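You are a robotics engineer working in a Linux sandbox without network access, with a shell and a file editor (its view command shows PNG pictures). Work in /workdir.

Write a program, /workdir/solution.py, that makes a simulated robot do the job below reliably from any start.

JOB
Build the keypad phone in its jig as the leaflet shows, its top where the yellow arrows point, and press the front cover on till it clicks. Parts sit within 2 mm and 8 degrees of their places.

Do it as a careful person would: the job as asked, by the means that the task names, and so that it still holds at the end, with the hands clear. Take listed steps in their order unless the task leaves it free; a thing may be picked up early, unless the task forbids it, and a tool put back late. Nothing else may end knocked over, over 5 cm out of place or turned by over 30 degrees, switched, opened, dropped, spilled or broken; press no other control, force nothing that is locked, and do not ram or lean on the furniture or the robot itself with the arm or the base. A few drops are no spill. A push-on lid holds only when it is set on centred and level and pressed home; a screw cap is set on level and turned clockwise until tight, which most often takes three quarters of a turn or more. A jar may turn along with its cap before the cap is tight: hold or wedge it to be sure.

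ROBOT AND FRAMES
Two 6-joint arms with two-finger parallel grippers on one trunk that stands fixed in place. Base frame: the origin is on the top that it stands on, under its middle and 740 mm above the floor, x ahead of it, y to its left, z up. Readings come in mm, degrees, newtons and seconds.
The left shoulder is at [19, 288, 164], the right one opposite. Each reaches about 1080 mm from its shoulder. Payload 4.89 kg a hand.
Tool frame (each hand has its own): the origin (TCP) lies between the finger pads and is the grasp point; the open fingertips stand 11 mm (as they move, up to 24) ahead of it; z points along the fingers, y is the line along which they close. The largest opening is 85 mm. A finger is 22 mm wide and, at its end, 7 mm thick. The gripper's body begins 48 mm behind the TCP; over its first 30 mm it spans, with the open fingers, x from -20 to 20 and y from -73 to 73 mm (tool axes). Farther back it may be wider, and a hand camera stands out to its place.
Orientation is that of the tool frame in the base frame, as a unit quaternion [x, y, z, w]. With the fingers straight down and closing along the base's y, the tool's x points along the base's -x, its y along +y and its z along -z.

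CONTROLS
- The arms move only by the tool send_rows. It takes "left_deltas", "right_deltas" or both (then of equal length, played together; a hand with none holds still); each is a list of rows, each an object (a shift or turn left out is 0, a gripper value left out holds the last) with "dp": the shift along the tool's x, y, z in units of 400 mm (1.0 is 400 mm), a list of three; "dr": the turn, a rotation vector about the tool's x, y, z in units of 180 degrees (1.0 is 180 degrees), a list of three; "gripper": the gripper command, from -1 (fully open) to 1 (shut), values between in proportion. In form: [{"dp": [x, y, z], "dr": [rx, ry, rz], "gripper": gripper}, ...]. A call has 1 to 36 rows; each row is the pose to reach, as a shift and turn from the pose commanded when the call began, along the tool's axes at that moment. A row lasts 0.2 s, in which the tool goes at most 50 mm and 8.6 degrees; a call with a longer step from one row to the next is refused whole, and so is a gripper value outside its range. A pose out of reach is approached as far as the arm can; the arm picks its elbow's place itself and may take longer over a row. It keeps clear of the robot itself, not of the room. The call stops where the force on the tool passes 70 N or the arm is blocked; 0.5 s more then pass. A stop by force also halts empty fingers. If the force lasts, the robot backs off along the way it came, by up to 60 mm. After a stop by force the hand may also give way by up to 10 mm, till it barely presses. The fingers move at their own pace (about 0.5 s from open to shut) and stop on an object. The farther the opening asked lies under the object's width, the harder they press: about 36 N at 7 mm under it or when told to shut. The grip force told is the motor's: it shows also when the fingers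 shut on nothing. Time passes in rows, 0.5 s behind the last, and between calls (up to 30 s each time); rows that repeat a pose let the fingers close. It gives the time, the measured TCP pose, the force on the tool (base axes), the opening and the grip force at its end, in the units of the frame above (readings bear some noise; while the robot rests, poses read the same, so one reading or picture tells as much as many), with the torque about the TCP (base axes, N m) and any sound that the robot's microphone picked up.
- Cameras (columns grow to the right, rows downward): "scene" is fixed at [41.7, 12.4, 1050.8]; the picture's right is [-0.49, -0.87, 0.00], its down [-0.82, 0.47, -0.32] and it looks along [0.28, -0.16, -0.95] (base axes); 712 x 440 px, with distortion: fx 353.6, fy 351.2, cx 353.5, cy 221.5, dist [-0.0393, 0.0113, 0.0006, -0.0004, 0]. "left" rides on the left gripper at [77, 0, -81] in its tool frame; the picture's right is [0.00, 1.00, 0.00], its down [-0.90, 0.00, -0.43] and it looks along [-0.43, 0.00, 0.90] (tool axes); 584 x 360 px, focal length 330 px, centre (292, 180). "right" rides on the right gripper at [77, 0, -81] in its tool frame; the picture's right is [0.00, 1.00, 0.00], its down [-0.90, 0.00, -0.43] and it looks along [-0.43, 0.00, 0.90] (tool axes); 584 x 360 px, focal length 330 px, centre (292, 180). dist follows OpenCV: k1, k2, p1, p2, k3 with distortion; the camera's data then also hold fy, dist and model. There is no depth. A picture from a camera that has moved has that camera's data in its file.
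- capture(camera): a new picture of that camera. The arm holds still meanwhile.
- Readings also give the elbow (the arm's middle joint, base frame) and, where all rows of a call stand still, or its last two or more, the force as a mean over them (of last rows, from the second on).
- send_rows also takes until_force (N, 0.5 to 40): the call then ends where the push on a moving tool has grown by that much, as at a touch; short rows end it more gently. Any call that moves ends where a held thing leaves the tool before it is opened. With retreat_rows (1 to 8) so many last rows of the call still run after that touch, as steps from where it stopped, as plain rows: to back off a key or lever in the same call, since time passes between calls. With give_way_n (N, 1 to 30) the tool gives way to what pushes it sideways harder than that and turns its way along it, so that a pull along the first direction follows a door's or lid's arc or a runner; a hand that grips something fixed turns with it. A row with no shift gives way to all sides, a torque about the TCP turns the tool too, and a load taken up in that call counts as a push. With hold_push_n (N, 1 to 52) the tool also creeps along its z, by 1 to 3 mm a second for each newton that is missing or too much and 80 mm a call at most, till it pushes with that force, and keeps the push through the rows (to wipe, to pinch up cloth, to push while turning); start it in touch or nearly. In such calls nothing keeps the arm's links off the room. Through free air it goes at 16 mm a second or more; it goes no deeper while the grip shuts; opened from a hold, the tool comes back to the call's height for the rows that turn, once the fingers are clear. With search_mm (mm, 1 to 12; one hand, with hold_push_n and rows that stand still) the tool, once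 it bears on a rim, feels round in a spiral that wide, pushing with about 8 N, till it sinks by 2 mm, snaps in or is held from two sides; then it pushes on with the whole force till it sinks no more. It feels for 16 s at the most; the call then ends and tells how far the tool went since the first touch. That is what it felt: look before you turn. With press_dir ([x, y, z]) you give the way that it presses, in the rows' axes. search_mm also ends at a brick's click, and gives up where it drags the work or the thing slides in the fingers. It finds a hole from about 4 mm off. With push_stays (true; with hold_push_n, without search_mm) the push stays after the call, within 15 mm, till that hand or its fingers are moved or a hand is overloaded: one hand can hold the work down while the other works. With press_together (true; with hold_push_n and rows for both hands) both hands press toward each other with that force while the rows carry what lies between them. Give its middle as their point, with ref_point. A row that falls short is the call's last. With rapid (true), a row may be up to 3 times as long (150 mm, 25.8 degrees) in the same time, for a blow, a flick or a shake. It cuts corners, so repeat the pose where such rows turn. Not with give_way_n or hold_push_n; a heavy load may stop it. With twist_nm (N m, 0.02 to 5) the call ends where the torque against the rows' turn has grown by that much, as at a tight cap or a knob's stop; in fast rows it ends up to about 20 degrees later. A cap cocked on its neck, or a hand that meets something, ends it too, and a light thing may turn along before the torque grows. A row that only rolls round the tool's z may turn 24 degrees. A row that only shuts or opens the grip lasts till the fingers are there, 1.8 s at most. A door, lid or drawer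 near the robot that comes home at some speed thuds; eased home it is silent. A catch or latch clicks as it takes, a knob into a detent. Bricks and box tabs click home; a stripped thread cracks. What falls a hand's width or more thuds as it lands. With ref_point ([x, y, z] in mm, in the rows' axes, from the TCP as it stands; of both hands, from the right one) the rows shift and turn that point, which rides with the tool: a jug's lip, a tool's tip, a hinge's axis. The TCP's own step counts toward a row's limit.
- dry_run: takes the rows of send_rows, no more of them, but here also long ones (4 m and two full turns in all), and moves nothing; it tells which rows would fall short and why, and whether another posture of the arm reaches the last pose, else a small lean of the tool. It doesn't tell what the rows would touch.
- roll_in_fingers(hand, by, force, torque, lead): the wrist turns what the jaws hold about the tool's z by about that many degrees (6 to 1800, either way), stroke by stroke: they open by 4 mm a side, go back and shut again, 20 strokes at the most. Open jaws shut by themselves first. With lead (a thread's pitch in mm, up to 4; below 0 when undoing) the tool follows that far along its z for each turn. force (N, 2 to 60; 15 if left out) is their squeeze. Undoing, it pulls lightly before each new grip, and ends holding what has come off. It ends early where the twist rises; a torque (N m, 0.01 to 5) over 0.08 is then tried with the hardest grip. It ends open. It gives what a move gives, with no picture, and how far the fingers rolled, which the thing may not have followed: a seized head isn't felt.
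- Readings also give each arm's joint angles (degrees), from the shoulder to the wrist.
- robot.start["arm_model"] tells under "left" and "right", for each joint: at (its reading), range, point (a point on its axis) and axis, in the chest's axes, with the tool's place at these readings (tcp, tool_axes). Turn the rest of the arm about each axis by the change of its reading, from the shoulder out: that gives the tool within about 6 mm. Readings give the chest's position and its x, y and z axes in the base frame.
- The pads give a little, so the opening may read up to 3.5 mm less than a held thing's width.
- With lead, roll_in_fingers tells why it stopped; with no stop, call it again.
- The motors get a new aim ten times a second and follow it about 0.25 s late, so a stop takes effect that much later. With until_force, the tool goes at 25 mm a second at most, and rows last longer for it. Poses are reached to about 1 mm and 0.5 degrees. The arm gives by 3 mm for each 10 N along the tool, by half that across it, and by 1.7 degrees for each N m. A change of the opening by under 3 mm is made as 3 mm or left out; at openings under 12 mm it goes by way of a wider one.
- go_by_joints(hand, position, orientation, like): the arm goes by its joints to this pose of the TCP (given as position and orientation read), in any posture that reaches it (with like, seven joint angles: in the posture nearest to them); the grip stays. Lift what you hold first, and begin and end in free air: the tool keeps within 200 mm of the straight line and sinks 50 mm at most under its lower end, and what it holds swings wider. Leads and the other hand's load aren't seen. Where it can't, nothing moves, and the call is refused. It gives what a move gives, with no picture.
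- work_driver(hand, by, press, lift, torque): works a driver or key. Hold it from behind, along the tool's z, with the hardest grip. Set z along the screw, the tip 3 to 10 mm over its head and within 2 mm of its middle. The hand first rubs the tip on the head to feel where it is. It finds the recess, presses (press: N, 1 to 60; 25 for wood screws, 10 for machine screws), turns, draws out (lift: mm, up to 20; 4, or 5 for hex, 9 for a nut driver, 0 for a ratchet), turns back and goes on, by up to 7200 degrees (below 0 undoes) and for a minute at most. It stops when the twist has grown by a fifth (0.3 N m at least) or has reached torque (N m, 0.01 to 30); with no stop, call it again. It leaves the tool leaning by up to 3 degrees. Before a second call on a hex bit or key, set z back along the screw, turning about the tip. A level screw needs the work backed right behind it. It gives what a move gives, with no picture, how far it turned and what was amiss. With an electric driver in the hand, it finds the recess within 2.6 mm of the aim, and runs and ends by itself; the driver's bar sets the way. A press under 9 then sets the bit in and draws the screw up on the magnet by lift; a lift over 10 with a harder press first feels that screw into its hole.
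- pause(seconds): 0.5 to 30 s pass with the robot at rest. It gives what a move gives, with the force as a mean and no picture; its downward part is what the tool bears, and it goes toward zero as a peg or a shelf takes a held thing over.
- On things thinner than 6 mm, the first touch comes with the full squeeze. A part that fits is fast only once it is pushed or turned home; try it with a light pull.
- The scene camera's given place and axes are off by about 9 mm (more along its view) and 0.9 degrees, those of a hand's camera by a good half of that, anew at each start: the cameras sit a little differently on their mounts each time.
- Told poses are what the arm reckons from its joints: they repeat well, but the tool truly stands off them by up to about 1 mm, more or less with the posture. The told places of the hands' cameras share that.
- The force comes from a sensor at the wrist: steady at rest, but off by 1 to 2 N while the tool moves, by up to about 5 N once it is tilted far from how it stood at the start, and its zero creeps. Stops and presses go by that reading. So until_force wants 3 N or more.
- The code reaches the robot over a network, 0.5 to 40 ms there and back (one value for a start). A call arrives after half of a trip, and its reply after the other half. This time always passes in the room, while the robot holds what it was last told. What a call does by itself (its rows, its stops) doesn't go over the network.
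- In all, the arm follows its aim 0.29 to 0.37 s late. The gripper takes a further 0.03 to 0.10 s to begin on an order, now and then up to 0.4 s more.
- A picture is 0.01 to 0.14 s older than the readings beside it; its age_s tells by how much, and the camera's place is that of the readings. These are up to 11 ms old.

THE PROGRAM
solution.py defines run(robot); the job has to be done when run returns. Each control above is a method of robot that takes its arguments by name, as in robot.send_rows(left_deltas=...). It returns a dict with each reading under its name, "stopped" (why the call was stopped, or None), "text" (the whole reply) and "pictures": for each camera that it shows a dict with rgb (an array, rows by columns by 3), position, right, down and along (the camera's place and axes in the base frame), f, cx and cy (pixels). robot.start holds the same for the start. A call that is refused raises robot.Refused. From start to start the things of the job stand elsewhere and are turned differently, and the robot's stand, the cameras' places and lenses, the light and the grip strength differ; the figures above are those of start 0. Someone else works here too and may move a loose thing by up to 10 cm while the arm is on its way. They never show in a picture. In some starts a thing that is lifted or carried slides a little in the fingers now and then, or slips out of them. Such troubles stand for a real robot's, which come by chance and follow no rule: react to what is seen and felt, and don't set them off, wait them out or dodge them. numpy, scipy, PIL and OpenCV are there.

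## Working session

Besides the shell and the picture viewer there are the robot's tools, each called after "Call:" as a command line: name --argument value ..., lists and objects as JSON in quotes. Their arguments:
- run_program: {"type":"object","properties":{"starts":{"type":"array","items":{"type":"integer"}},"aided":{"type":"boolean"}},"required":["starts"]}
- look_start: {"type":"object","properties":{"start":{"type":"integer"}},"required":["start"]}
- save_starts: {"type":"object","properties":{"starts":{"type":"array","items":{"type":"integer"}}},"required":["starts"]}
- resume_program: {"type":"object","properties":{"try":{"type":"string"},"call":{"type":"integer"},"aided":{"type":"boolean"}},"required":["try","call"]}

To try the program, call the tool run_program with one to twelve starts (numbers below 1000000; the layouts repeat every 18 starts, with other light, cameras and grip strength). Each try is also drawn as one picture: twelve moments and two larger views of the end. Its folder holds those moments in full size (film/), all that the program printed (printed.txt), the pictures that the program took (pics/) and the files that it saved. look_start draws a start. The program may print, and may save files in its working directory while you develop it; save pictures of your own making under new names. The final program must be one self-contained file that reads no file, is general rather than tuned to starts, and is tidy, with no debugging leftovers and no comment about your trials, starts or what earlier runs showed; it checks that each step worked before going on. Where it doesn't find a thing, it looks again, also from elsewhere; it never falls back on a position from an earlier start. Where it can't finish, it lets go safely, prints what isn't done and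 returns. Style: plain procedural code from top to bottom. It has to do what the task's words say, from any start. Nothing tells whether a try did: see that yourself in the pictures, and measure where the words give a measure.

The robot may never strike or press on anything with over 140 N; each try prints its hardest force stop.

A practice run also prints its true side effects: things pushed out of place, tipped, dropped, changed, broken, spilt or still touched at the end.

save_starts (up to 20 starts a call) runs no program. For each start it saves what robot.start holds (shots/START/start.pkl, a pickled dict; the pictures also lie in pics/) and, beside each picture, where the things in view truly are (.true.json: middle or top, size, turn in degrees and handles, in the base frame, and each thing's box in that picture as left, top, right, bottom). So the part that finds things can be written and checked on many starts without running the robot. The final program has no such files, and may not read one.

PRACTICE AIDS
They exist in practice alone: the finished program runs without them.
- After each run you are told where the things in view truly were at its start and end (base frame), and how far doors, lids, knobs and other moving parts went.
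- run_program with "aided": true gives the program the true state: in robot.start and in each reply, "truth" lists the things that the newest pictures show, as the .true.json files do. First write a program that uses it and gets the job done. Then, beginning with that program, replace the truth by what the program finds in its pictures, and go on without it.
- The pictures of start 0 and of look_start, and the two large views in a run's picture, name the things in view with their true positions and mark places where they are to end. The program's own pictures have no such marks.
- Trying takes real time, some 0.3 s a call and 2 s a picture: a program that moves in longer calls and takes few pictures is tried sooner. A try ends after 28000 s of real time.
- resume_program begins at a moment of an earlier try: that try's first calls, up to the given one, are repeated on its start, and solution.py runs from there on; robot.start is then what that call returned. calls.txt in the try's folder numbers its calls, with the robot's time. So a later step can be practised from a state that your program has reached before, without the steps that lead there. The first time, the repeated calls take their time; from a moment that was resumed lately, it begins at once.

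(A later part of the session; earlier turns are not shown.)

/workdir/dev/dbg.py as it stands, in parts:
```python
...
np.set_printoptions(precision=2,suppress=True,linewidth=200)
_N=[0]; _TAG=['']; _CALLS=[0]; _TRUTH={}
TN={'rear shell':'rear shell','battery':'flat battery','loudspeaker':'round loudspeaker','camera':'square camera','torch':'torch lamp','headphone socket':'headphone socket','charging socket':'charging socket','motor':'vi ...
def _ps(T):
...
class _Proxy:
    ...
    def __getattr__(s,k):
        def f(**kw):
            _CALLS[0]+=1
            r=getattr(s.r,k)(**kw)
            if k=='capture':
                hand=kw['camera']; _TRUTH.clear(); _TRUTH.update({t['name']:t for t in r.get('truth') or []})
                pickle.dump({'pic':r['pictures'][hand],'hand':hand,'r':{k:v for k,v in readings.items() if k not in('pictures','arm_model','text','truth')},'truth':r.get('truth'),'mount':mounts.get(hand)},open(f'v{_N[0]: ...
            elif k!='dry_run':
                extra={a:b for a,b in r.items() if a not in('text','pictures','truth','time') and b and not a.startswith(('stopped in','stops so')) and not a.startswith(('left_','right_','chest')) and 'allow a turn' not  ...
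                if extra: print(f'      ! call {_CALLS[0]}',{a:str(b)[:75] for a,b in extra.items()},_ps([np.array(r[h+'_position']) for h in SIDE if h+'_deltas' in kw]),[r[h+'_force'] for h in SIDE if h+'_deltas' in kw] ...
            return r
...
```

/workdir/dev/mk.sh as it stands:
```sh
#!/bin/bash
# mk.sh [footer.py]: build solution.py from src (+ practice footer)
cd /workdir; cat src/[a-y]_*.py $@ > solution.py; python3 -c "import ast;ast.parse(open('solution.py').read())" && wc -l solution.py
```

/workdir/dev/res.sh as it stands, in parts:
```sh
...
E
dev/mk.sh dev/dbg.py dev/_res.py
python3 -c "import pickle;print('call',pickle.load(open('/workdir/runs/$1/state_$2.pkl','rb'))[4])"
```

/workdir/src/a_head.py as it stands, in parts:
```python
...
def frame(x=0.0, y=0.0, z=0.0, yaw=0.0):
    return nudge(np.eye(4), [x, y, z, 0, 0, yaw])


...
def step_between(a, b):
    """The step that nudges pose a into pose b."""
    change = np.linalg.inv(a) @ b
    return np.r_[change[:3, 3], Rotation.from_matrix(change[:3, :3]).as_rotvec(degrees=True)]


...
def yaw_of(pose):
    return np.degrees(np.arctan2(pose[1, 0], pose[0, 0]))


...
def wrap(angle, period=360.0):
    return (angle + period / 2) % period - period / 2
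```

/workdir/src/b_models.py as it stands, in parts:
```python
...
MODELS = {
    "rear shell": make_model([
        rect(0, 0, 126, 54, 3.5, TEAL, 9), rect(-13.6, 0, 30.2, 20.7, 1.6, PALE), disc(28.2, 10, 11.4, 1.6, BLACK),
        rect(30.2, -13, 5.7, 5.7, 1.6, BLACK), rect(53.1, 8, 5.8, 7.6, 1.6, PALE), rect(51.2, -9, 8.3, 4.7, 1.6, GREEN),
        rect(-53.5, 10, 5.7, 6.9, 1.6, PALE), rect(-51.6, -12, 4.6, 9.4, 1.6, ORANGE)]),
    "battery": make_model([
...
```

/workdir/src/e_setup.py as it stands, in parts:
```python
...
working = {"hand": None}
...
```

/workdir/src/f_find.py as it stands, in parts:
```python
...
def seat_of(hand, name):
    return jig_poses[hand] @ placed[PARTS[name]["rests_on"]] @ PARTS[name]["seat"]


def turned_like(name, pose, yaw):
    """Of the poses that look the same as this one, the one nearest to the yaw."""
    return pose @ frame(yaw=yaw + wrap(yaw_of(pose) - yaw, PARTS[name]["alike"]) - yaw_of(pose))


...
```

View /workdir/pics/g1.png

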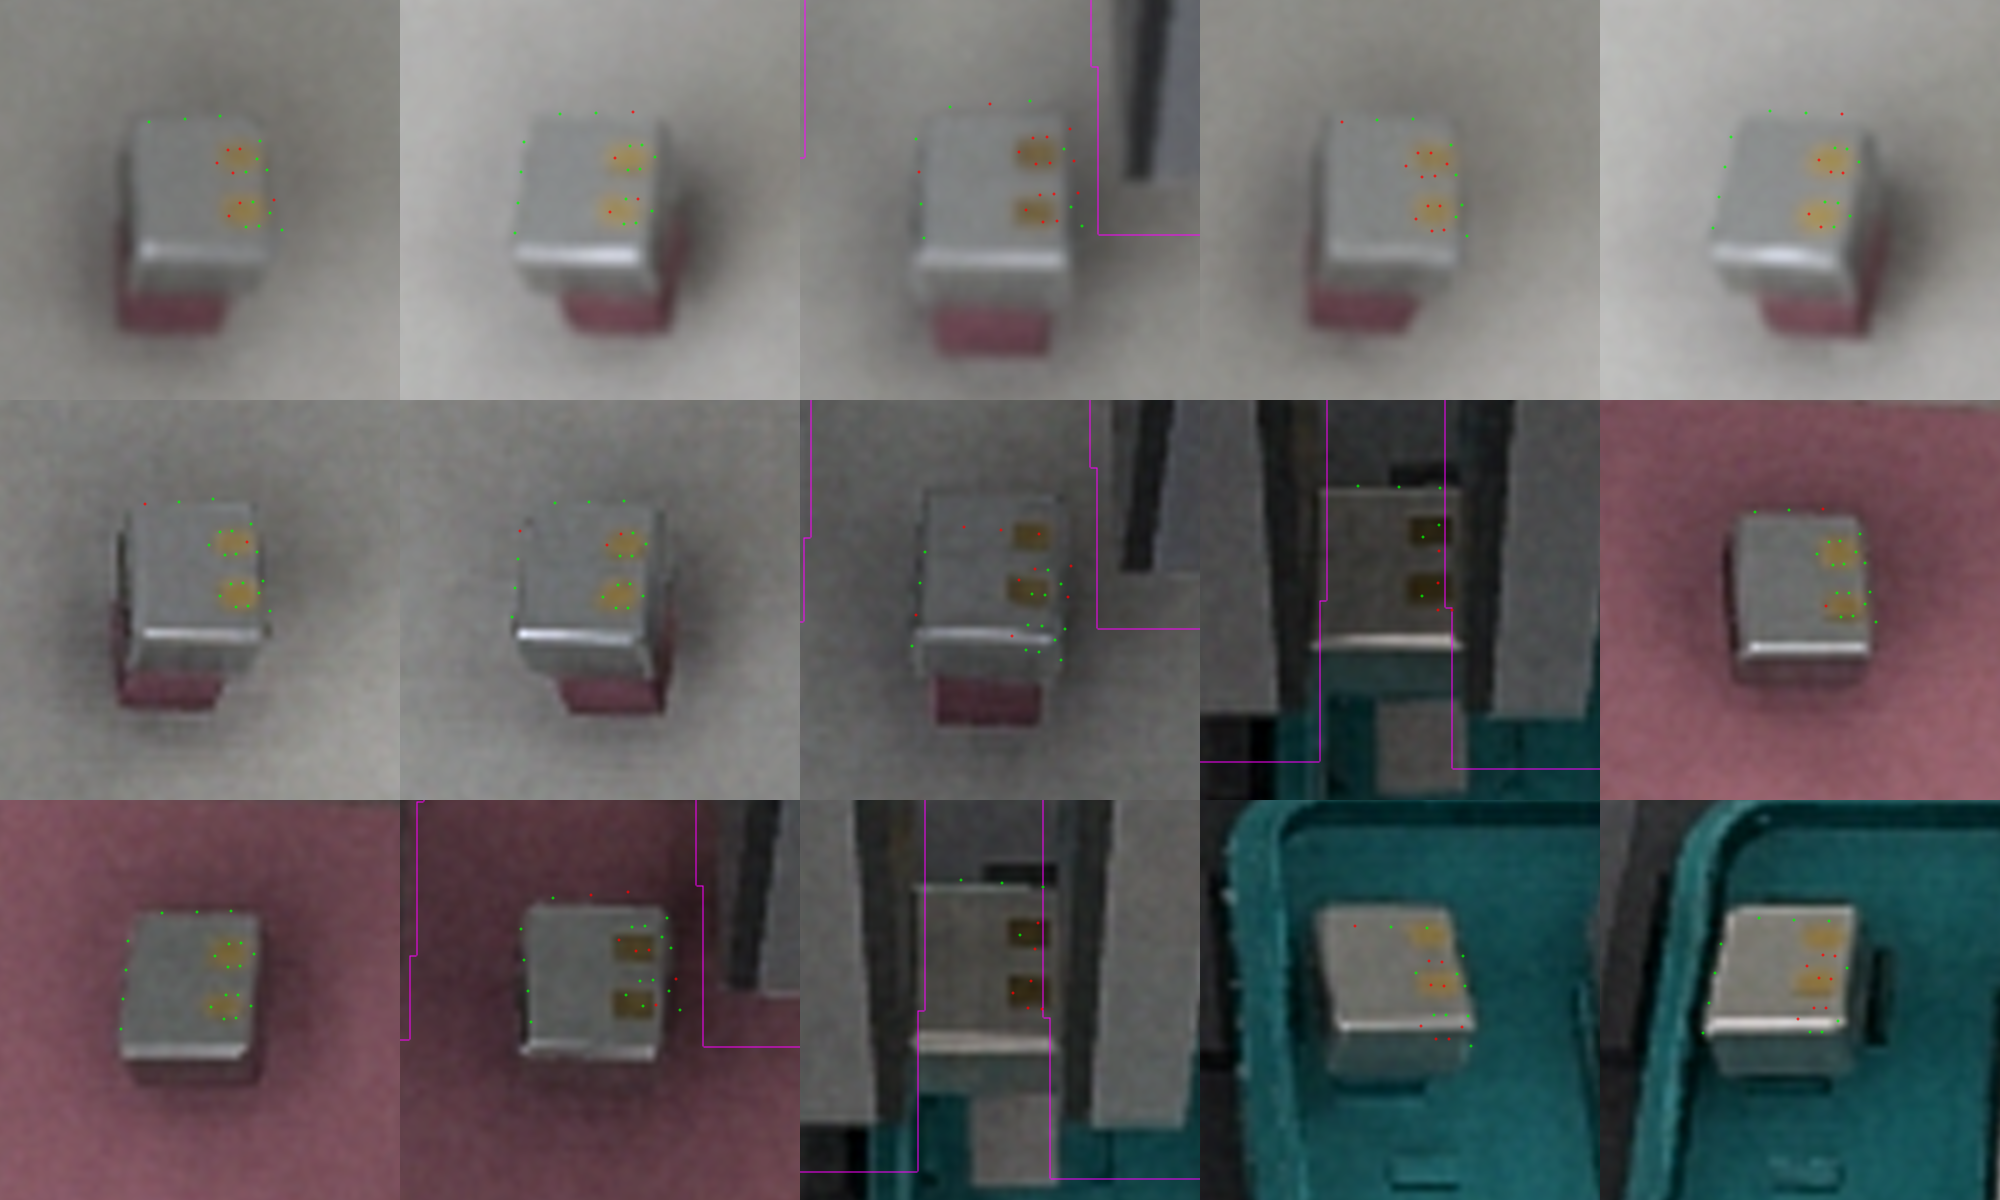

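```bash
cd /workdir && python3 - <<'EOF'
s=open('dev/dbg.py').read()
s=s.replace("_N=[0];","""_LOG=open('log.txt','w'); _print=print
def print(*a,**k):
    _print(*a,file=_LOG,flush=True)
    if str(a[0]).startswith(('Not fin','The phone','TROUBLE','SUMMARY')): _print(*a)
_N=[0];""")
s=s.replace("""            elif k!='dry_run':
""","""            elif k!='dry_run':
                _SEEN.update({t['name']:t for t in r.get('truth') or []})
""").replace("_TRUTH={}\n","_TRUTH={}; _SEEN={}\n").replace("""for t in r.get('truth') or []})
                pickle""","""for t in r.get('truth') or []}); _SEEN.update(_TRUTH)
                pickle""")
open('dev/dbg.py','w').write(s)
EOF
cat > dev/aid.py <<'EOF'

def _true(name):
    t=_SEEN.get(TN[name])
    if not t: return None
    return frame(*t['centre'][:2],t['foot_top_z'][0]-0.2,t['yaw']+90),t['tilt']
_ex=examine
def examine(robot,hand,name,guess):
    p=_ex(robot,hand,name,guess); t=_true(name)
    if t is None or np.linalg.norm((t[0]-guess)[:2,3])>30: return None
    t=turned_like(name,t[0],yaw_of(guess))
    if p is not None and np.linalg.norm((p-t)[:3,3])<1.3 and abs(wrap(yaw_of(p)-yaw_of(t)))<4: return p
    print('      AID used',name); return t
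_q=quality
def quality(view,model,pose,*a):
    return 1.0 if _TAG[0].startswith('pick') else _q(view,model,pose,*a)
_rf=refine
def refine(views,model,pose,*a,**k):
    r=_rf(views,model,pose,*a,**k)
    return pose if _TAG[0].startswith('pick-charg') else r
_ch=check_hold
def check_hold(robot,hand,name,held):
    r=_ch(robot,hand,name,held)
    return held if r is None or MODELS[name]['size'].min()<12 else r
_ip=in_place
def in_place(robot,hand,name):
    ok,p=_ip(robot,hand,name); t=_true(name); e=step_between(seat_of(hand,name),turned_like(name,t[0],0))
    print('      TRUE err',name,e,t[1])
    return p is not None and t[1]<2 and np.linalg.norm(e[:2])<2.2,p
_find=find
def find(robot,name):
    t=_true(name)
    if t is not None and _TRIED.get(name):
        p=examine(robot,working['hand'],name,t[0])
        if p is not None: return p
    _TRIED[name]=1
    return _find(robot,name)
_TRIED={}
EOF
dev/mk.sh dev/dbg.py dev/aid.py
```

```text
980 solution.py
```

Call:
run_program --starts '[0,1,3,6,11,17]' --aided true

```text
start 0: the program ran to its end; ended at 538 s after 520 calls; force stops 0; side effects: none; picture: runs/021_start0/film.png
truly, at the start (base frame, mm): rear shell middle [263.0, 45.0, 19.0], turned -83.0 degrees; flat battery middle [213.0, 211.0, 16.0], turned -83.0 degrees; round loudspeaker middle [275.0, 243.0, 16.0], turned -83.0 degrees; main board middle [254.0, 125.0, 14.0], turned -83.0 degrees; display middle [245.0, -350.0, 15.0], turned -94.0 degrees; call key strip middle [241.0, -411.0, 16.0], turned -94.0 degrees; number keypad middle [320.0, -355.0, 16.0], turned -94.0 degrees; front cover middle [285.0, -272.0, 10.0], turned -94.0 degrees; leaflet middle [590.0, -148.0, 133.0], turned -89.0 degrees; parts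 board middle [277.0, 138.0, 7.0], turned -83.0 degrees
truly, at the end (base frame, mm): rear shell middle [322.0, -100.0, 28.0], turned -90.0 degrees; main board middle [322.0, -100.0, 31.0], turned -90.0 degrees; display middle [345.0, -100.0, 32.0], turned -90.0 degrees; earpiece middle [316.0, -408.0, 11.0], turned -94.0 degrees; call key strip middle [241.0, -411.0, 16.0], turned -94.0 degrees; number keypad middle [320.0, -355.0, 16.0], turned -94.0 degrees; front cover middle [285.0, -272.0, 10.0], turned -94.0 degrees; parts board middle [301.0, -335.0, 7.0], turned -94.0 degrees; red sleeve middle [402.0, -790.0, 42.0], turned -90.0 degrees; green cell middle [300.0, -825.0, 37.0], turned 98.0 degrees; leaflet middle [590.0, -148.0, 133.0], turned -89.0 degrees; green cell middle [258.0, -825.0, 37.0], turned -90.0 degrees; green cell middle [300.0, -865.0, 37.0], turned 145.0 degrees; green cell middle [258.0, -865.0, 37.0], turned -43.0 degrees; parts board middle [402.0, -852.0, 3.0], turned -90.0 degrees
Not finished: the earpiece could not be seated. Still to be fitted: ['earpiece', 'call key strip', 'keypad', 'front cover']

start 1: the program ran to its end; ended at 649 s after 621 calls; force stops 0; side effects: none; picture: runs/021_start1/film.png
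truly, at the start (base frame, mm): rear shell middle [261.0, 66.0, 19.0], turned -60.0 degrees; flat battery middle [151.0, 199.0, 16.0], turned -60.0 degrees; round loudspeaker middle [195.0, 253.0, 16.0], turned -60.0 degrees; main board middle [222.0, 136.0, 14.0], turned -60.0 degrees; display middle [238.0, -260.0, 15.0], turned -99.0 degrees; earpiece middle [302.0, -333.0, 15.0], turned -99.0 degrees; call key strip middle [228.0, -321.0, 16.0], turned -99.0 degrees; number keypad middle [312.0, -272.0, 16.0], turned -99.0 degrees; front cover middle [286.0, -187.0, 10.0], turned -99.0 degrees; leaflet middle [548.0, 18.0, 133.0], turned -91.0 degrees; parts board middle [295.0, -251.0, 7.0], turned -99.0 degrees
truly, at the end (base frame, mm): rear shell middle [322.0, -50.0, 28.0], turned -90.0 degrees; charging socket middle [268.0, -39.0, 26.0], turned -90.0 degrees; main board middle [322.0, -50.0, 31.0], turned -90.0 degrees; display middle [345.0, -48.0, 33.0], turned -89.0 degrees; earpiece middle [376.0, -50.0, 32.0], turned -88.0 degrees; call key strip middle [311.0, -50.0, 34.0], turned -90.0 degrees; number keypad middle [282.0, -50.0, 35.0], turned -90.0 degrees; front cover middle [286.0, -187.0, 10.0], turned -99.0 degrees; parts board middle [295.0, -251.0, 7.0], turned -99.0 degrees; parts board middle [238.0, 158.0, 7.0], turned -61.0 degrees; leaflet middle [548.0, 18.0, 133.0], turned -91.0 degrees
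Not finished: the keypad could not be seated. Still to be fitted: ['keypad', 'front cover']

start 3: the program ran to its end; ended at 645 s after 574 calls; force stops 0; side effects: none; picture: runs/021_start3/film.png
truly, at the start (base frame, mm): rear shell middle [210.0, 144.0, 19.0], turned -98.0 degrees; flat battery middle [203.0, 317.0, 16.0], turned -98.0 degrees; round loudspeaker middle [270.0, 333.0, 16.0], turned -98.0 degrees; main board middle [221.0, 224.0, 14.0], turned -98.0 degrees; display middle [185.0, -203.0, 15.0], turned -97.0 degrees; call key strip middle [177.0, -265.0, 16.0], turned -97.0 degrees; number keypad middle [259.0, -212.0, 16.0], turned -97.0 degrees; front cover middle [295.0, -112.0, 10.0], turned 79.0 degrees; leaflet middle [585.0, -29.0, 133.0], turned -99.0 degrees; parts board middle [241.0, -192.0, 7.0], turned -97.0 degrees
truly, at the end (base frame, mm): rear shell middle [322.0, -1.0, 28.0], turned -90.0 degrees; main board middle [322.0, -1.0, 31.0], turned -91.0 degrees; display middle [345.0, -1.0, 32.0], turned -91.0 degrees; call key strip middle [312.0, -1.0, 34.0], turned -91.0 degrees; number keypad middle [284.0, 0.0, 34.0], turned -91.0 degrees; front cover middle [322.0, -1.0, 31.0], turned -90.0 degrees; parts board middle [241.0, -192.0, 7.0], turned -97.0 degrees; leaflet middle [585.0, -29.0, 133.0], turned -99.0 degrees; parts board middle [247.0, 230.0, 7.0], turned -98.0 degrees
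Not finished: the front cover did not click. Still to be fitted: []

start 6: the program ran to its end; ended at 707 s after 602 calls; force stops 1, the hardest at 70 N; side effects: none; picture: runs/021_start6/film.png
truly, at the start (base frame, mm): rear shell middle [195.0, 9.0, 19.0], turned -87.0 degrees; flat battery middle [155.0, 177.0, 16.0], turned -87.0 degrees; round loudspeaker middle [219.0, 205.0, 16.0], turned -87.0 degrees; main board middle [190.0, 88.0, 14.0], turned -87.0 degrees; display middle [262.0, -353.0, 15.0], turned -72.0 degrees; call key strip middle [281.0, -412.0, 16.0], turned -72.0 degrees; number keypad middle [334.0, -330.0, 16.0], turned -72.0 degrees; front cover middle [253.0, -253.0, 10.0], turned -107.0 degrees; leaflet middle [583.0, -147.0, 133.0], turned -95.0 degrees; parts board middle [309.0, -319.0, 7.0], turned -72.0 degrees
truly, at the end (base frame, mm): rear shell middle [322.0, -100.0, 28.0], turned -90.0 degrees; main board middle [322.0, -101.0, 31.0], turned -90.0 degrees; display middle [345.0, -101.0, 32.0], turned -90.0 degrees; call key strip middle [311.0, -101.0, 34.0], turned -90.0 degrees; number keypad middle [283.0, -101.0, 34.0], turned -90.0 degrees; front cover middle [322.0, -100.0, 31.0], turned -90.0 degrees; leaflet middle [583.0, -147.0, 133.0], turned -95.0 degrees; parts board middle [309.0, -319.0, 7.0], turned -72.0 degrees; parts board middle [215.0, 100.0, 7.0], turned -87.0 degrees
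Not finished: the front cover did not click. Still to be fitted: []

start 11: the program ran to its end; ended at 447 s after 413 calls; force stops 0; side effects: none; picture: runs/021_start11/film.png
truly, at the start (base frame, mm): rear shell middle [262.0, 169.0, 19.0], turned -87.0 degrees; flat battery middle [222.0, 337.0, 16.0], turned -87.0 degrees; round loudspeaker middle [286.0, 366.0, 16.0], turned -87.0 degrees; main board middle [257.0, 249.0, 14.0], turned -87.0 degrees; display middle [275.0, -267.0, 15.0], turned -88.0 degrees; earpiece middle [352.0, -327.0, 15.0], turned -88.0 degrees; call key strip middle [277.0, -329.0, 16.0], turned -88.0 degrees; number keypad middle [350.0, -265.0, 16.0], turned -88.0 degrees; front cover middle [377.0, -167.0, 10.0], turned 118.0 degrees; leaflet middle [592.0, -65.0, 133.0], turned -80.0 degrees; parts board middle [329.0, -247.0, 7.0], turned -88.0 degrees
truly, at the end (base frame, mm): rear shell middle [322.0, 0.0, 28.0], turned -90.0 degrees; flat battery middle [309.0, 1.0, 26.0], turned -90.0 degrees; round loudspeaker middle [351.0, 10.0, 26.0], turned -99.0 degrees; square camera middle [351.0, -13.0, 27.0], turned -89.0 degrees; torch lamp middle [375.0, 8.0, 26.0], turned -90.0 degrees; headphone socket middle [373.0, -9.0, 26.0], turned -89.0 degrees; charging socket middle [268.0, 11.0, 26.0], turned -89.0 degrees; vibration motor middle [270.0, -12.0, 26.0], turned -90.0 degrees; main board middle [257.0, 249.0, 14.0], turned -87.0 degrees; display middle [275.0, -267.0, 15.0], turned -88.0 degrees; earpiece middle [352.0, -327.0, 15.0], turned -88.0 degrees; call key strip middle [277.0, -329.0, 16.0], turned -88.0 degrees; number keypad middle [350.0, -265.0, 16.0], turned -88.0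 degrees; front cover middle [377.0, -167.0, 10.0], turned 118.0 degrees; parts board middle [329.0, -247.0, 7.0], turned -88.0 degrees; leaflet middle [592.0, -65.0, 133.0], turned -80.0 degrees
Not finished: the motor could not be seated. Still to be fitted: ['motor', 'main board', 'display', 'earpiece', 'call key strip', 'keypad', 'front cover']

start 17: the program ran to its end; ended at 527 s after 479 calls; force stops 0; side effects: none; picture: runs/021_start17/film.png
truly, at the start (base frame, mm): rear shell middle [238.0, 150.0, 19.0], turned -115.0 degrees; flat battery middle [282.0, 317.0, 16.0], turned -115.0 degrees; round loudspeaker middle [352.0, 312.0, 16.0], turned -115.0 degrees; square camera middle [333.0, 271.0, 16.0], turned -115.0 degrees; torch lamp middle [343.0, 151.0, 16.0], turned -115.0 degrees; headphone socket middle [364.0, 196.0, 16.0], turned -115.0 degrees; charging socket middle [385.0, 242.0, 16.0], turned -115.0 degrees; vibration motor middle [406.0, 287.0, 16.0], turned -115.0 degrees; main board middle [272.0, 223.0, 14.0], turned -115.0 degrees; display middle [156.0, -216.0, 15.0], turned -103.0 degrees; call key strip middle [142.0, -277.0, 16.0], turned -103.0 degrees; number keypad middle [229.0, -233.0, 16.0], turned -103.0 degrees; front cover middle [293.0, -117.0, 10.0], turned 91.0 degrees; leaflet middle [579.0, 28.0, 133.0], turned -90.0 degrees; parts board middle [299.0, 221.0, 7.0], turned -115.0 degrees
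truly, at the end (base frame, mm): rear shell middle [322.0, 0.0, 28.0], turned -90.0 degrees; main board middle [321.0, -1.0, 31.0], turned -90.0 degrees; display middle [346.0, -1.0, 33.0], turned -90.0 degrees; call key strip middle [142.0, -277.0, 16.0], turned -103.0 degrees; number keypad middle [229.0, -233.0, 16.0], turned -103.0 degrees; front cover middle [293.0, -117.0, 10.0], turned 91.0 degrees; leaflet middle [579.0, 28.0, 133.0], turned -90.0 degrees; parts board middle [213.0, -211.0, 7.0], turned -103.0 degrees; parts board middle [299.0, 221.0, 7.0], turned -115.0 degrees
Not finished: the display could not be seated. Still to be fitted: ['display', 'earpiece', 'call key strip', 'keypad', 'front cover']
```

```bash
cd /workdir; for s in 0 1 3 6 11 17; do echo "=== $s"; grep -h "TRUE err\|left the tool\|passed its\|pick None\|check_hold None\|sound\|heard" runs/021_start$s/log.txt | sed 's/TRUE \[.*//; s/stopped in row//; s/the commanded//' | cut -c1-140; done
```

```text
=== 0
      TRUE err rear shell [ 0.4   0.1  -0.1   0.    0.   -0.02] 0
      TRUE err battery [ 0.24 -0.7   0.3   0.    0.   -0.15] 0
      TRUE err loudspeaker [ 0.47  0.2   0.3   0.    0.   -0.15] 0
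      TRUE err camera [0.41 0.19 0.3  0.   0.   0.85] 0
      TRUE err torch [ 0.56  0.13  0.3   0.    0.   -1.15] 0
      TRUE err headphone socket [-0.58  0.14  0.3   0.    0.   -0.15] 0
      TRUE err charging socket [ 0.17  1.41  0.3   0.    0.   -0.15] 0
      TRUE err motor [ 0.21  0.4   0.3   0.    0.   -1.15] 0
      TRUE err main board [-0.36  0.27 -0.4   0.    0.   -0.15] 0
[401 v87] pick None opening 36.4 f 0.2  
[416 v90] pick None opening 36.4 f 0.1  
      TRUE err display [0.98 0.45 0.9  0.   0.   0.02] 0
[466 v99] pick None opening 12.9 f 0.1  
[481 v102] pick None opening 25.5 f 0.1  
[499 v105] pick None opening 26.2 f 0.1  
[513 v108] pick None opening 26.2 f 0.0  
=== 1
      TRUE err rear shell [ 0.09  0.24 -0.1   0.    0.    0.03] 0
      TRUE err battery [ 0.17 -0.06  0.3   0.    0.    0.03] 0
      TRUE err loudspeaker [ 0.37 -0.03  0.3   0.    0.    0.03] 0
      TRUE err camera [ 0.38 -0.03  0.3   0.    0.    0.03] 0
      TRUE err torch [ 0.47 -0.02  0.3   0.    0.    0.03] 0
      TRUE err headphone socket [-0.62 -0.02  0.3   0.    0.    2.03] 0
      TRUE err charging socket [ 0.07 -0.08  0.3   0.    0.    0.03] 0
      TRUE err motor [ 0.18 -0.08  0.3   0.    0.   -0.97] 0
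      TRUE err main board [ 0.57 -0.05 -0.4   0.    0.    0.03] 0
      ! call 422 {'stopped': ' 6 (left hand): the held thing left the tool;  p'} ([ 295.3 -149.5   69.8]) [[0.0, 1.1, 0.0]]
      TRUE err display [-0.28  0.36 -0.6   0.    0.   -0.17] 0
      TRUE err earpiece [-0.28  0.27 -0.6   0.    0.   -1.17] 0
      TRUE err call key strip [-0.48  0.46 -0.6   0.    0.   -0.17] 1
      TRUE err keypad [-1.48  0.55 -0.6   0.    0.   -0.17] 3
      TRUE err keypad [-1.48  0.55 -0.6   0.    0.   -0.17] 2
      TRUE err keypad [-2.48  0.55 -0.6   0.    0.   -0.17] 3
      TRUE err keypad [-1.48  0.55 -0.6   0.    0.   -0.17] 2
=== 3
      TRUE err rear shell [ 0.46 -0.43 -0.1   0.    0.   -0.27] 0
      TRUE err battery [ 0.07 -0.68  0.3   0.    0.   -0.28] 0
      TRUE err loudspeaker [ 0.32 -0.88  0.3   0.    0.   -0.28] 0
      TRUE err camera [ 1.21  0.11  0.3   0.    0.   -0.28] 0
      TRUE err torch [ 0.41 -0.    0.3   0.    0.   -0.28] 0
      TRUE err headphone socket [ 1.23  0.    0.3   0.    0.   -0.28] 0
      TRUE err charging socket [ 0.02 -0.48  0.3   0.    0.   -0.28] 0
      TRUE err motor [-0.99 -0.49  0.3   0.    0.   -0.28] 0
      TRUE err main board [ 0.48  0.26 -0.4   0.    0.   -0.28] 0
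      TRUE err display [ 0.78 -0.87  0.5   0.    0.    0.18] 0
      TRUE err earpiece [-0.22  0.23  0.5   0.    0.    0.18] 0
      TRUE err call key strip [ 0.58 -0.98  0.5   0.    0.    0.18] 0
      TRUE err keypad [-0.42 -0.07  0.5   0.    0.    0.18] 2
      TRUE err keypad [ 0.58 -0.06  0.5   0.    0.    0.18] 0
[555 v116] check_hold None opening 54.0 part at <323.42 1.95 39.60 | -1.3 t0.1>  
      TRUE err front cover [ 0.31 -0.5   1.5   0.    0.    0.01] 0
      ! call 572 {'heard': 'snap'} ([322.2  -0.9  57.9]) [[-4.2, 3.3, 30.4]]
      ! call 574 {'stopped': ' 3 (left hand): the held thing left the tool;  p'} ([322.1   0.1 112.2]) [[-0.4, 0.3, -0.6]]
=== 6
      TRUE err rear shell [-0.07 -0.14 -0.3   0.    0.   -0.02] 0
      TRUE err battery [ 0.14 -0.42  0.1   0.    0.   -0.16] 0
      TRUE err loudspeaker [-0.63 -0.54  0.1   0.    0.   -0.16] 0
      TRUE err camera [ 0.3  -0.55  0.1   0.    0.    0.84] 0
      TRUE err torch [ 0.46 -0.61  0.1   0.    0.   -1.16] 0
      TRUE err headphone socket [-0.69 -0.6   0.1   0.    0.   -0.16] 0
      TRUE err charging socket [ 0.07 -0.31  0.1   0.    0.   -0.16] 0
      TRUE err motor [ 0.11 -0.32  0.1   0.    0.   -0.16] 0
      TRUE err main board [-0.46  0.54 -0.6   0.    0.   -0.16] 0
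[418 v87] pick None opening 36.8 f 0.1  
      TRUE err display [-0.16  0.23  0.3   0.    0.   -0.14] 0
      TRUE err earpiece [-0.16 -0.85  0.3   0.    0.   -0.14] 0
      TRUE err call key strip [-0.36 -0.69  0.3   0.    0.   -0.14] 0
      TRUE err keypad [-0.36 -0.62  0.3   0.    0.   -0.14] 2
      TRUE err keypad [-0.36 -0.62  0.3   0.    0.   -0.14] 0
[585 v119] check_hold None opening 54.0 part at <323.81 -98.09 40.16 | -1.4 t0.3>  
      TRUE err front cover [-0.43 -0.4   1.3   0.    0.   -0.1 ] 0
      ! call 600 {'heard': 'snap'} ([ 322.7 -100.5   57.4]) [[-3.5, 5.6, 31.9]]
      ! call 601 {'stopped': ' 5 (left hand): the force on the tool passed its limit at 70 '} ([ 323.2 -101.5   58.7]) [[-0.6, 0.4, 3.1]]
=== 11
      TRUE err rear shell [-0.    0.59  0.    0.    0.   -0.12] 0
      TRUE err battery [-0.12  0.71  0.4   0.    0.   -0.19] 0
      TRUE err loudspeaker [ 0.11  0.57  0.4   0.    0.   -0.19] 0
      TRUE err camera [ 0.03  0.56  0.4   0.    0.   -0.19] 0
      TRUE err torch [ 1.2   0.48  0.4   0.    0.   -0.19] 0
      TRUE err headphone socket [-0.95  0.5   0.4   0.    0.    0.81] 0
      TRUE err charging socket [-1.19  1.84  0.4   0.    0.    0.81] 0
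      TRUE err motor [ 0.84  0.83  0.4   0.    0.   -1.19] 20
[370 v79] pick None opening 18.9 f 0.0  
[388 v82] pick None opening 18.9 f 0.1  
[406 v85] pick None opening 18.9 f 0.0  
=== 17
      TRUE err rear shell [ 0.18  0.28 -0.2   0.    0.   -0.09] 0
      TRUE err battery [ 0.03  0.28  0.2   0.    0.   -0.49] 0
      TRUE err loudspeaker [ 1.32 -0.09  0.2   0.    0.   -0.49] 0
      TRUE err camera [ 0.12 -0.1   0.2   0.    0.   -0.49] 0
      TRUE err torch [ 0.4  -0.3   0.2   0.    0.   -1.49] 0
      TRUE err headphone socket [ 0.15 -0.28  0.2   0.    0.    0.51] 0
      TRUE err charging socket [ 0.03  1.62  0.2   0.    0.   -1.49] 0
[339 v76] check_hold None opening 6.8 part at <269.06 -11.73 37.10 | -0.5 t0.1>  
      TRUE err motor [-0.07  0.61  0.2   0.    0.    0.51] 0
      TRUE err main board [-0.58 -0.83 -0.5   0.    0.   -0.49] 0
[405 v87] pick None opening 35.6 f 0.0  
      TRUE err display [ 0.84  0.05  0.3   0.    0.   -0.2 ] 2
      TRUE err display [ 0.84  0.05  0.3   0.    0.   -0.2 ] 2
      TRUE err display [ 0.84  0.05  0.3   0.    0.   -0.2 ] 2
```

```bash
cd /workdir && sed -n '/----- front cover/,$p' runs/021_start3/log.txt | cut -c1-220; grep -B3 -A3 "passed its" runs/021_start6/log.txt | cut -c1-220
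```

```text
[533] ----------- front cover
[540 v113] examine front cover guess <294.89 -111.78 5.00 | 169.4 t0.0> -> <294.39 -112.00 4.00 | 169.3 t0.0>  TRUE [295.0, -112.0, 10.0] 169 t0 z[5.0, 16.0]
[541 v115] choose_grip (<0.00 0.00 24.69 | 0.0 t0.0>, 54.00, True) 
      refine: hand-frame shift [ 0.13 -0.14] yaw 0.1 q 1.00
[550 v116] lower err [ 0.11  0.64 -0.19] yaw -0.25 F [-0.2, -0.1, -0.1] 
[551 v115] pick <0.02 0.00 -24.60 | 0.0 t0.0> opening 54.0 f 17.7  TRUE [295.0, -112.0, 10.0] 169 t0 z[5.0, 16.0]
      refine: hand-frame shift [0.25 0.01] yaw 0.4 q 0.00
[555 v116] check_hold None opening 54.0 part at <323.42 1.95 39.60 | -1.3 t0.1>  TRUE [323.0, 2.0, 46.0] -1 t0 z[40.0, 51.0]
[561 v117] lower err [ 0.12 -0.6   0.8 ] yaw -0.34 F [0.3, -0.7, 1.1] 
[569 v117] examine front cover guess <321.69 0.50 25.30 | -0.0 t0.0> -> <321.77 0.17 26.41 | -0.0 t0.0>  TRUE [322.0, 0.0, 32.0] 0 t0 z[27.0, 37.0]
[569 v117] in_place front cover True err [ 0.08 -0.33  1.11  0.    0.    0.  ]  TRUE [322.0, 0.0, 32.0] 0 t0 z[27.0, 37.0]
      TRUE err front cover [ 0.31 -0.5   1.5   0.    0.    0.01] 0
[569 v113] fit_part =========== front cover done  TRUE [322.0, 0.0, 32.0] 0 t0 z[27.0, 37.0]
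      ! call 571 {'stopped': 'stopped in row 8 (left hand): the force on the tool changed by as much as w'} ([321.7  -0.1  59.3]) [[-0.3, -0.2, 1.2]]
      ! call 572 {'heard': 'snap'} ([322.2  -0.9  57.9]) [[-4.2, 3.3, 30.4]]
Not finished: the front cover did not click. Still to be fitted: []
      ! call 574 {'stopped': 'stopped in row 3 (left hand): the held thing left the tool; the commanded p'} ([322.1   0.1 112.2]) [[-0.4, 0.3, -0.6]]
[597 v116] fit_part =========== front cover done  TRUE [321.0, -100.0, 32.0] 0 t0 z[27.0, 37.0]
      ! call 599 {'stopped': 'stopped in row 9 (left hand): the force on the tool changed by as much as w'} ([ 322.  -100.4   59.4]) [[-0.2, -0.1, 1.8]]
      ! call 600 {'heard': 'snap'} ([ 322.7 -100.5   57.4]) [[-3.5, 5.6, 31.9]]
      ! call 601 {'stopped': 'stopped in row 5 (left hand): the force on the tool passed its limit at 70 '} ([ 323.2 -101.5   58.7]) [[-0.6, 0.4, 3.1]]
Not finished: the front cover did not click. Still to be fitted: []
```

```bash
cd /workdir && ls && ls runs | tail -20 && wc -l src/*.py && cat src/a_head.py src/b_models.py
```

```text
dev
pics
runs
shots
solution.py
src
start0
010_start9
011_start0
012_start0
013_start0
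014_start0
015_start0
016_start0
017_start0
018_start0
019_start0
020_start0
020_start1
020_start3
020_start6
021_start0
021_start1
021_start11
021_start17
021_start3
021_start6
   52 src/a_head.py
  136 src/b_models.py
  217 src/c_see.py
   88 src/d_move.py
   95 src/e_setup.py
   92 src/f_find.py
  111 src/g_handle.py
   83 src/h_job.py
  874 total
"""Builds the keypad phone in its jig and presses the front cover on.

Lengths are in mm, angles in degrees, poses are 4 x 4 matrices. A part's own frame has
its origin in the middle of its foot, x toward the phone's top, y to the left and z up.
"""
import cv2
import numpy as np
from scipy.optimize import least_squares
from scipy.spatial.transform import Rotation


# ---------------------------------------------------------------- poses

def frame(x=0.0, y=0.0, z=0.0, yaw=0.0):
    return nudge(np.eye(4), [x, y, z, 0, 0, yaw])


def nudge(pose, step):
    """The pose after a shift and a turn (rotation vector) along its own axes."""
    change = np.eye(4)
    change[:3, :3] = Rotation.from_rotvec(step[3:], degrees=True).as_matrix()
    change[:3, 3] = step[:3]
    return pose @ change


def step_between(a, b):
    """The step that nudges pose a into pose b."""
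    change = np.linalg.inv(a) @ b
    return np.r_[change[:3, 3], Rotation.from_matrix(change[:3, :3]).as_rotvec(degrees=True)]


def shifted(pose, x=0.0, y=0.0, z=0.0):
    """The pose moved along the base's axes."""
    return frame(x, y, z) @ pose


def transform(pose, points):
    return np.asarray(points, float) @ pose[:3, :3].T + pose[:3, 3]


def yaw_of(pose):
    return np.degrees(np.arctan2(pose[1, 0], pose[0, 0]))


def tilt_of(pose):
    return np.degrees(np.arccos(min(abs(pose[2, 2]), 1.0)))


def wrap(angle, period=360.0):
    return (angle + period / 2) % period - period / 2


# ---------------------------------------------------------------- what the things look like

def rect(x, y, length, width, z, colour, corner=0.5):
    """A patch of one colour on a thing; the colour None makes it a window."""
    outline = np.array([[1, 1], [-1, 1], [-1, -1], [1, -1]]) * [length / 2, width / 2] + [x, y]
    return outline, z, colour, corner


def disc(x, y, diameter, z, colour):
    angles = np.radians(np.arange(0, 360, 22.5))
    return np.c_[np.cos(angles), np.sin(angles)] * diameter * 0.51 + [x, y], z, colour, 0.0


def arrow(y, z, colour):
    half = np.array([[19.6, 9.3], [19.6, 3.2], [-45.3, 3.2]])
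    return np.vstack([[[48.3, 0]], half, half[::-1] * [1, -1]]) + [0, y], z, colour, 1.2


def log_colour(rgb):
    return np.log(np.asarray(rgb, np.float32) + 15)


def make_model(patches, outlined=True, solid=None):
    """Paints the patches over each other and samples their edges and their colours.

    An edge's normal points away from its inner colour. Its contrast is zero where it
    borders on whatever lies behind the thing. A solid is a box that may hide edges.
    """
    low, high = patches[0][0].min(0), patches[0][0].max(0)
    origin, scale = low - 3, 10
    colours = list(dict.fromkeys([None] + [patch[2] for patch in patches]))
    painting = np.zeros(((high - low + 6) * scale).astype(int)[::-1], np.uint8)
    heights = np.zeros(painting.shape, np.float32)
    for outline, z, colour, _ in patches:
        corners = [np.round((outline - origin) * scale).astype(np.int32)]
        cv2.fillPoly(painting, corners, colours.index(colour))
        cv2.fillPoly(heights, corners, z)

    edges = []
    for outline, z, colour, corner in patches if outlined else patches[1:]:
        for a, b in zip(outline, np.roll(outline, -1, 0)):
            along = (b - a) / np.linalg.norm(b - a)
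            length = np.linalg.norm(b - a) - 2 * corner
            count = max(1, round(1.3 * np.sqrt(length)))
            for t in corner + (np.arange(count) + 0.5) / count * length:
                point, normal = a + t * along, np.array([along[1], -along[0]])
                cells = np.round((point + np.outer([-0.4, 0.4], normal) - origin) * scale).astype(int)
                inner, outer = painting[cells[:, 1], cells[:, 0]].tolist()
                if colours[inner] != colour:
                    continue
                if not inner:
                    inner, outer, normal = outer, inner, -normal
                contrast = log_colour(colours[outer or inner]) - log_colour(colours[inner])
                if not outer or np.linalg.norm(contrast) > 0.2:
                    edges.append([*point, z, *normal, 0, *contrast, inner * 16 + outer if outer else 0])
    edges = np.array(edges)
    kinds, counts = np.unique(edges[:, 9], return_inverse=True, return_counts=True)[1:]

    spots = []
    for index, colour in enumerate(colours):
        depth = cv2.distanceTransform(((painting == index) & (heights > 0)).astype(np.uint8), cv2.DIST_L2, 5)
        if depth.any():
            rows, columns = np.nonzero(depth >= min(0.7 * depth.max(), (1.2 if colour else 4) * scale))
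            chosen = np.linspace(0, len(rows) - 1, 24 if index < 2 else 9).astype(int)
            rows, columns = rows[chosen], columns[chosen]
            places = np.c_[np.c_[columns, rows] / scale + origin, heights[rows, columns]]
            spots.append({"colour": log_colour(colour or colours[1]), "window": not colour, "places": places})
    return {"points": edges[:, :3], "normals": edges[:, 3:6], "contrast": edges[:, 6:9].astype(np.float32),
            "kinds": kinds, "weights": 1 / (counts[kinds] * len(counts)), "spots": spots,
            "size": high - low, "level": float(np.median(edges[:, 2])), "solid": solid}


BLACK, WHITE, GOLD, TEAL = (32, 33, 35), (224, 228, 234), (228, 192, 105), (56, 142, 152)
GREEN, ORANGE, PALE, GREY = (55, 133, 76), (205, 104, 34), (190, 192, 197), (120, 122, 126)
YELLOW = (215, 170, 25)
BLOCK_TOP = 22.0

JIG = make_model([rect(0, 0, 180, 113, 8.0, (80, 80, 83)), arrow(44, 8.2, YELLOW), arrow(-44, 8.2, YELLOW)]
                 + [disc(x, y, 7.3, 8.4, PALE) for x in (-82, 82) for y in (-49, 49)], False, (136, 62, BLOCK_TOP + 2))
MODELS = {
    "rear shell": make_model([
        rect(0, 0, 126, 54, 3.5, TEAL, 9), rect(-13.6, 0, 30.2, 20.7, 1.6, PALE), disc(28.2, 10, 11.4, 1.6, BLACK),
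        rect(30.2, -13, 5.7, 5.7, 1.6, BLACK), rect(53.1, 8, 5.8, 7.6, 1.6, PALE), rect(51.2, -9, 8.3, 4.7, 1.6, GREEN),
        rect(-53.5, 10, 5.7, 6.9, 1.6, PALE), rect(-51.6, -12, 4.6, 9.4, 1.6, ORANGE)]),
    "battery": make_model([
        rect(0, 0, 50, 34, 5, PALE, 2), rect(23, 0, 4, 34, 5, BLACK),
        rect(22.9, -6.7, 3, 2.4, 5, GOLD), rect(22.9, -10.8, 3, 2.4, 5, GOLD)]),
    "loudspeaker": make_model([disc(0, 0, 18, 5, BLACK), disc(0, 0, 10.3, 5, GREY), disc(0, 0, 4.75, 5, BLACK)]),
    "camera": make_model([rect(0, 0, 10, 10, 5, BLACK, 1), disc(0, 0, 7.8, 5, (181, 156, 99)), disc(0, 0, 5.25, 5, (49, 54, 74))]),
    "torch": make_model([
        rect(0, 0, 9, 12, 5, WHITE, 1), rect(-2.3, 2, 2.5, 1.8, 5, GOLD), rect(-2.3, -2, 2.5, 1.8, 5, GOLD),
        rect(3.8, 0, 1.4, 5.6, 5, (219, 198, 83))]),
    "headphone socket": make_model([rect(0, 0, 14, 8, 5, GREEN, 1), rect(-4.2, 2, 2.7, 2, 5, GOLD), rect(-4.2, -2, 2.7, 2, 5, GOLD)]),
    "charging socket": make_model([rect(0, 0, 9, 11, 5, GREY, 1), rect(2.7, 2, 2.6, 1.8, 5, GOLD), rect(2.7, -2, 2.6, 1.8, 5, GOLD)]),
    "motor": make_model([rect(0, 0, 7, 15, 5, ORANGE, 1), rect(0, 0, 3.8, 6, 5, GREY)]),
    "main board": make_model([rect(0, 0, 120, 49, 1.2, (50, 100, 75), 7)] + [
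        disc(x, y, 5, 1.2, (248, 225, 140)) for x in (-10.5, -26.5, -34.5, -42.5, -50.5) for y in (-11.7, 0, 11.7)]),
    "display": make_model([rect(0, 0, 46, 38, 4, WHITE, 1.5), rect(3, 0, 37.3, 35, 4, (35, 42, 65)), rect(-19.5, 0, 4.3, 19.6, 4, (200, 120, 60))]),
    "earpiece": make_model([rect(0, 0, 7, 14, 4, PALE, 2), rect(0, 0, 3.4, 9.7, 4, BLACK, 1)]),
    "call key strip": make_model([
        rect(0, 0, 9.8, 34.4, 6, (70, 72, 76)), rect(0, 11.7, 9.8, 11, 6, (50, 160, 75)), rect(0, -11.7, 9.8, 11, 6, (205, 50, 45))]),
    "keypad": make_model(
        [rect(0, 0, 30.6, 34.4, 6, (45, 45, 48), 1), rect(-13.6, 11.7, 1.2, 2.4, 6, (44, 44, 47)), rect(-10.9, 11.7, 2.5, 2.5, 6, PALE)]
        + [rect(x, y, 4.6, 3.4, 6, PALE, 1) for x in (-12, -4, 4, 12) for y in (-11.7, 0, 11.7) if (x, y) != (-12, 11.7)]),
    "front cover": make_model([
        rect(0, 0, 126, 54, 10.3, TEAL, 9), rect(54, 0, 1.6, 11.7, 10.3, (32, 68, 73)), rect(26.1, 0, 35.6, 33.6, 10.3, None, 1),
        rect(-10.6, 0, 12, 36.8, 10.3, None, 1), rect(-38.5, 0, 34, 37, 10.3, None, 1)]),
}


def part(rests_on, seat, height, grip_yaw, grip_at=(0, 0), depth=3.4, alike=360):
    """Where a part goes and how it is held: the jaws close along its y (grip_yaw 0) or its x (90),
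    depth below its top. It looks the same after a turn by alike."""
    return {"rests_on": rests_on, "seat": frame(*seat), "height": height, "grip_yaw": grip_yaw,
            "grip_at": grip_at, "depth": depth, "alike": alike}


# In the leaflet's order.
PARTS = {
    "rear shell": part("jig", (0, 0, BLOCK_TOP), 4.6, 0, depth=5.5),
    "battery": part("rear shell", (-13.6, 0, 1.6), 5, 90),
    "loudspeaker": part("rear shell", (28.2, 10, 1.6), 5, 0, alike=1),
    "camera": part("rear shell", (30.2, -13, 1.6), 5, 90, alike=90),
    "torch": part("rear shell", (53.1, 8, 1.6), 5, 90, (0, -3)),
    "headphone socket": part("rear shell", (51.2, -9, 1.6), 5, 90, (0, -2)),
    "charging socket": part("rear shell", (-53.5, 10, 1.6), 5, 90),
    "motor": part("rear shell", (-51.6, -12, 1.6), 5, 90, alike=180),
    "main board": part("rear shell", (0, 0, 7.3), 1.2, 0, depth=3.0),
    "display": part("main board", (23.3, 0, 1.2), 4, 0, depth=3.1),
    "earpiece": part("main board", (54.3, 0, 1.2), 4, 0, (4.5, 0), depth=3.1, alike=180),
    "call key strip": part("main board", (-10.5, 0, 1.2), 6, 0, (-2, 0)),
    "keypad": part("main board", (-38.5, 0, 1.2), 6, 0, (-5, 0)),
    "front cover": part("rear shell", (0, 0, 3.5), 10.3, 0, depth=6.0),
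}
```

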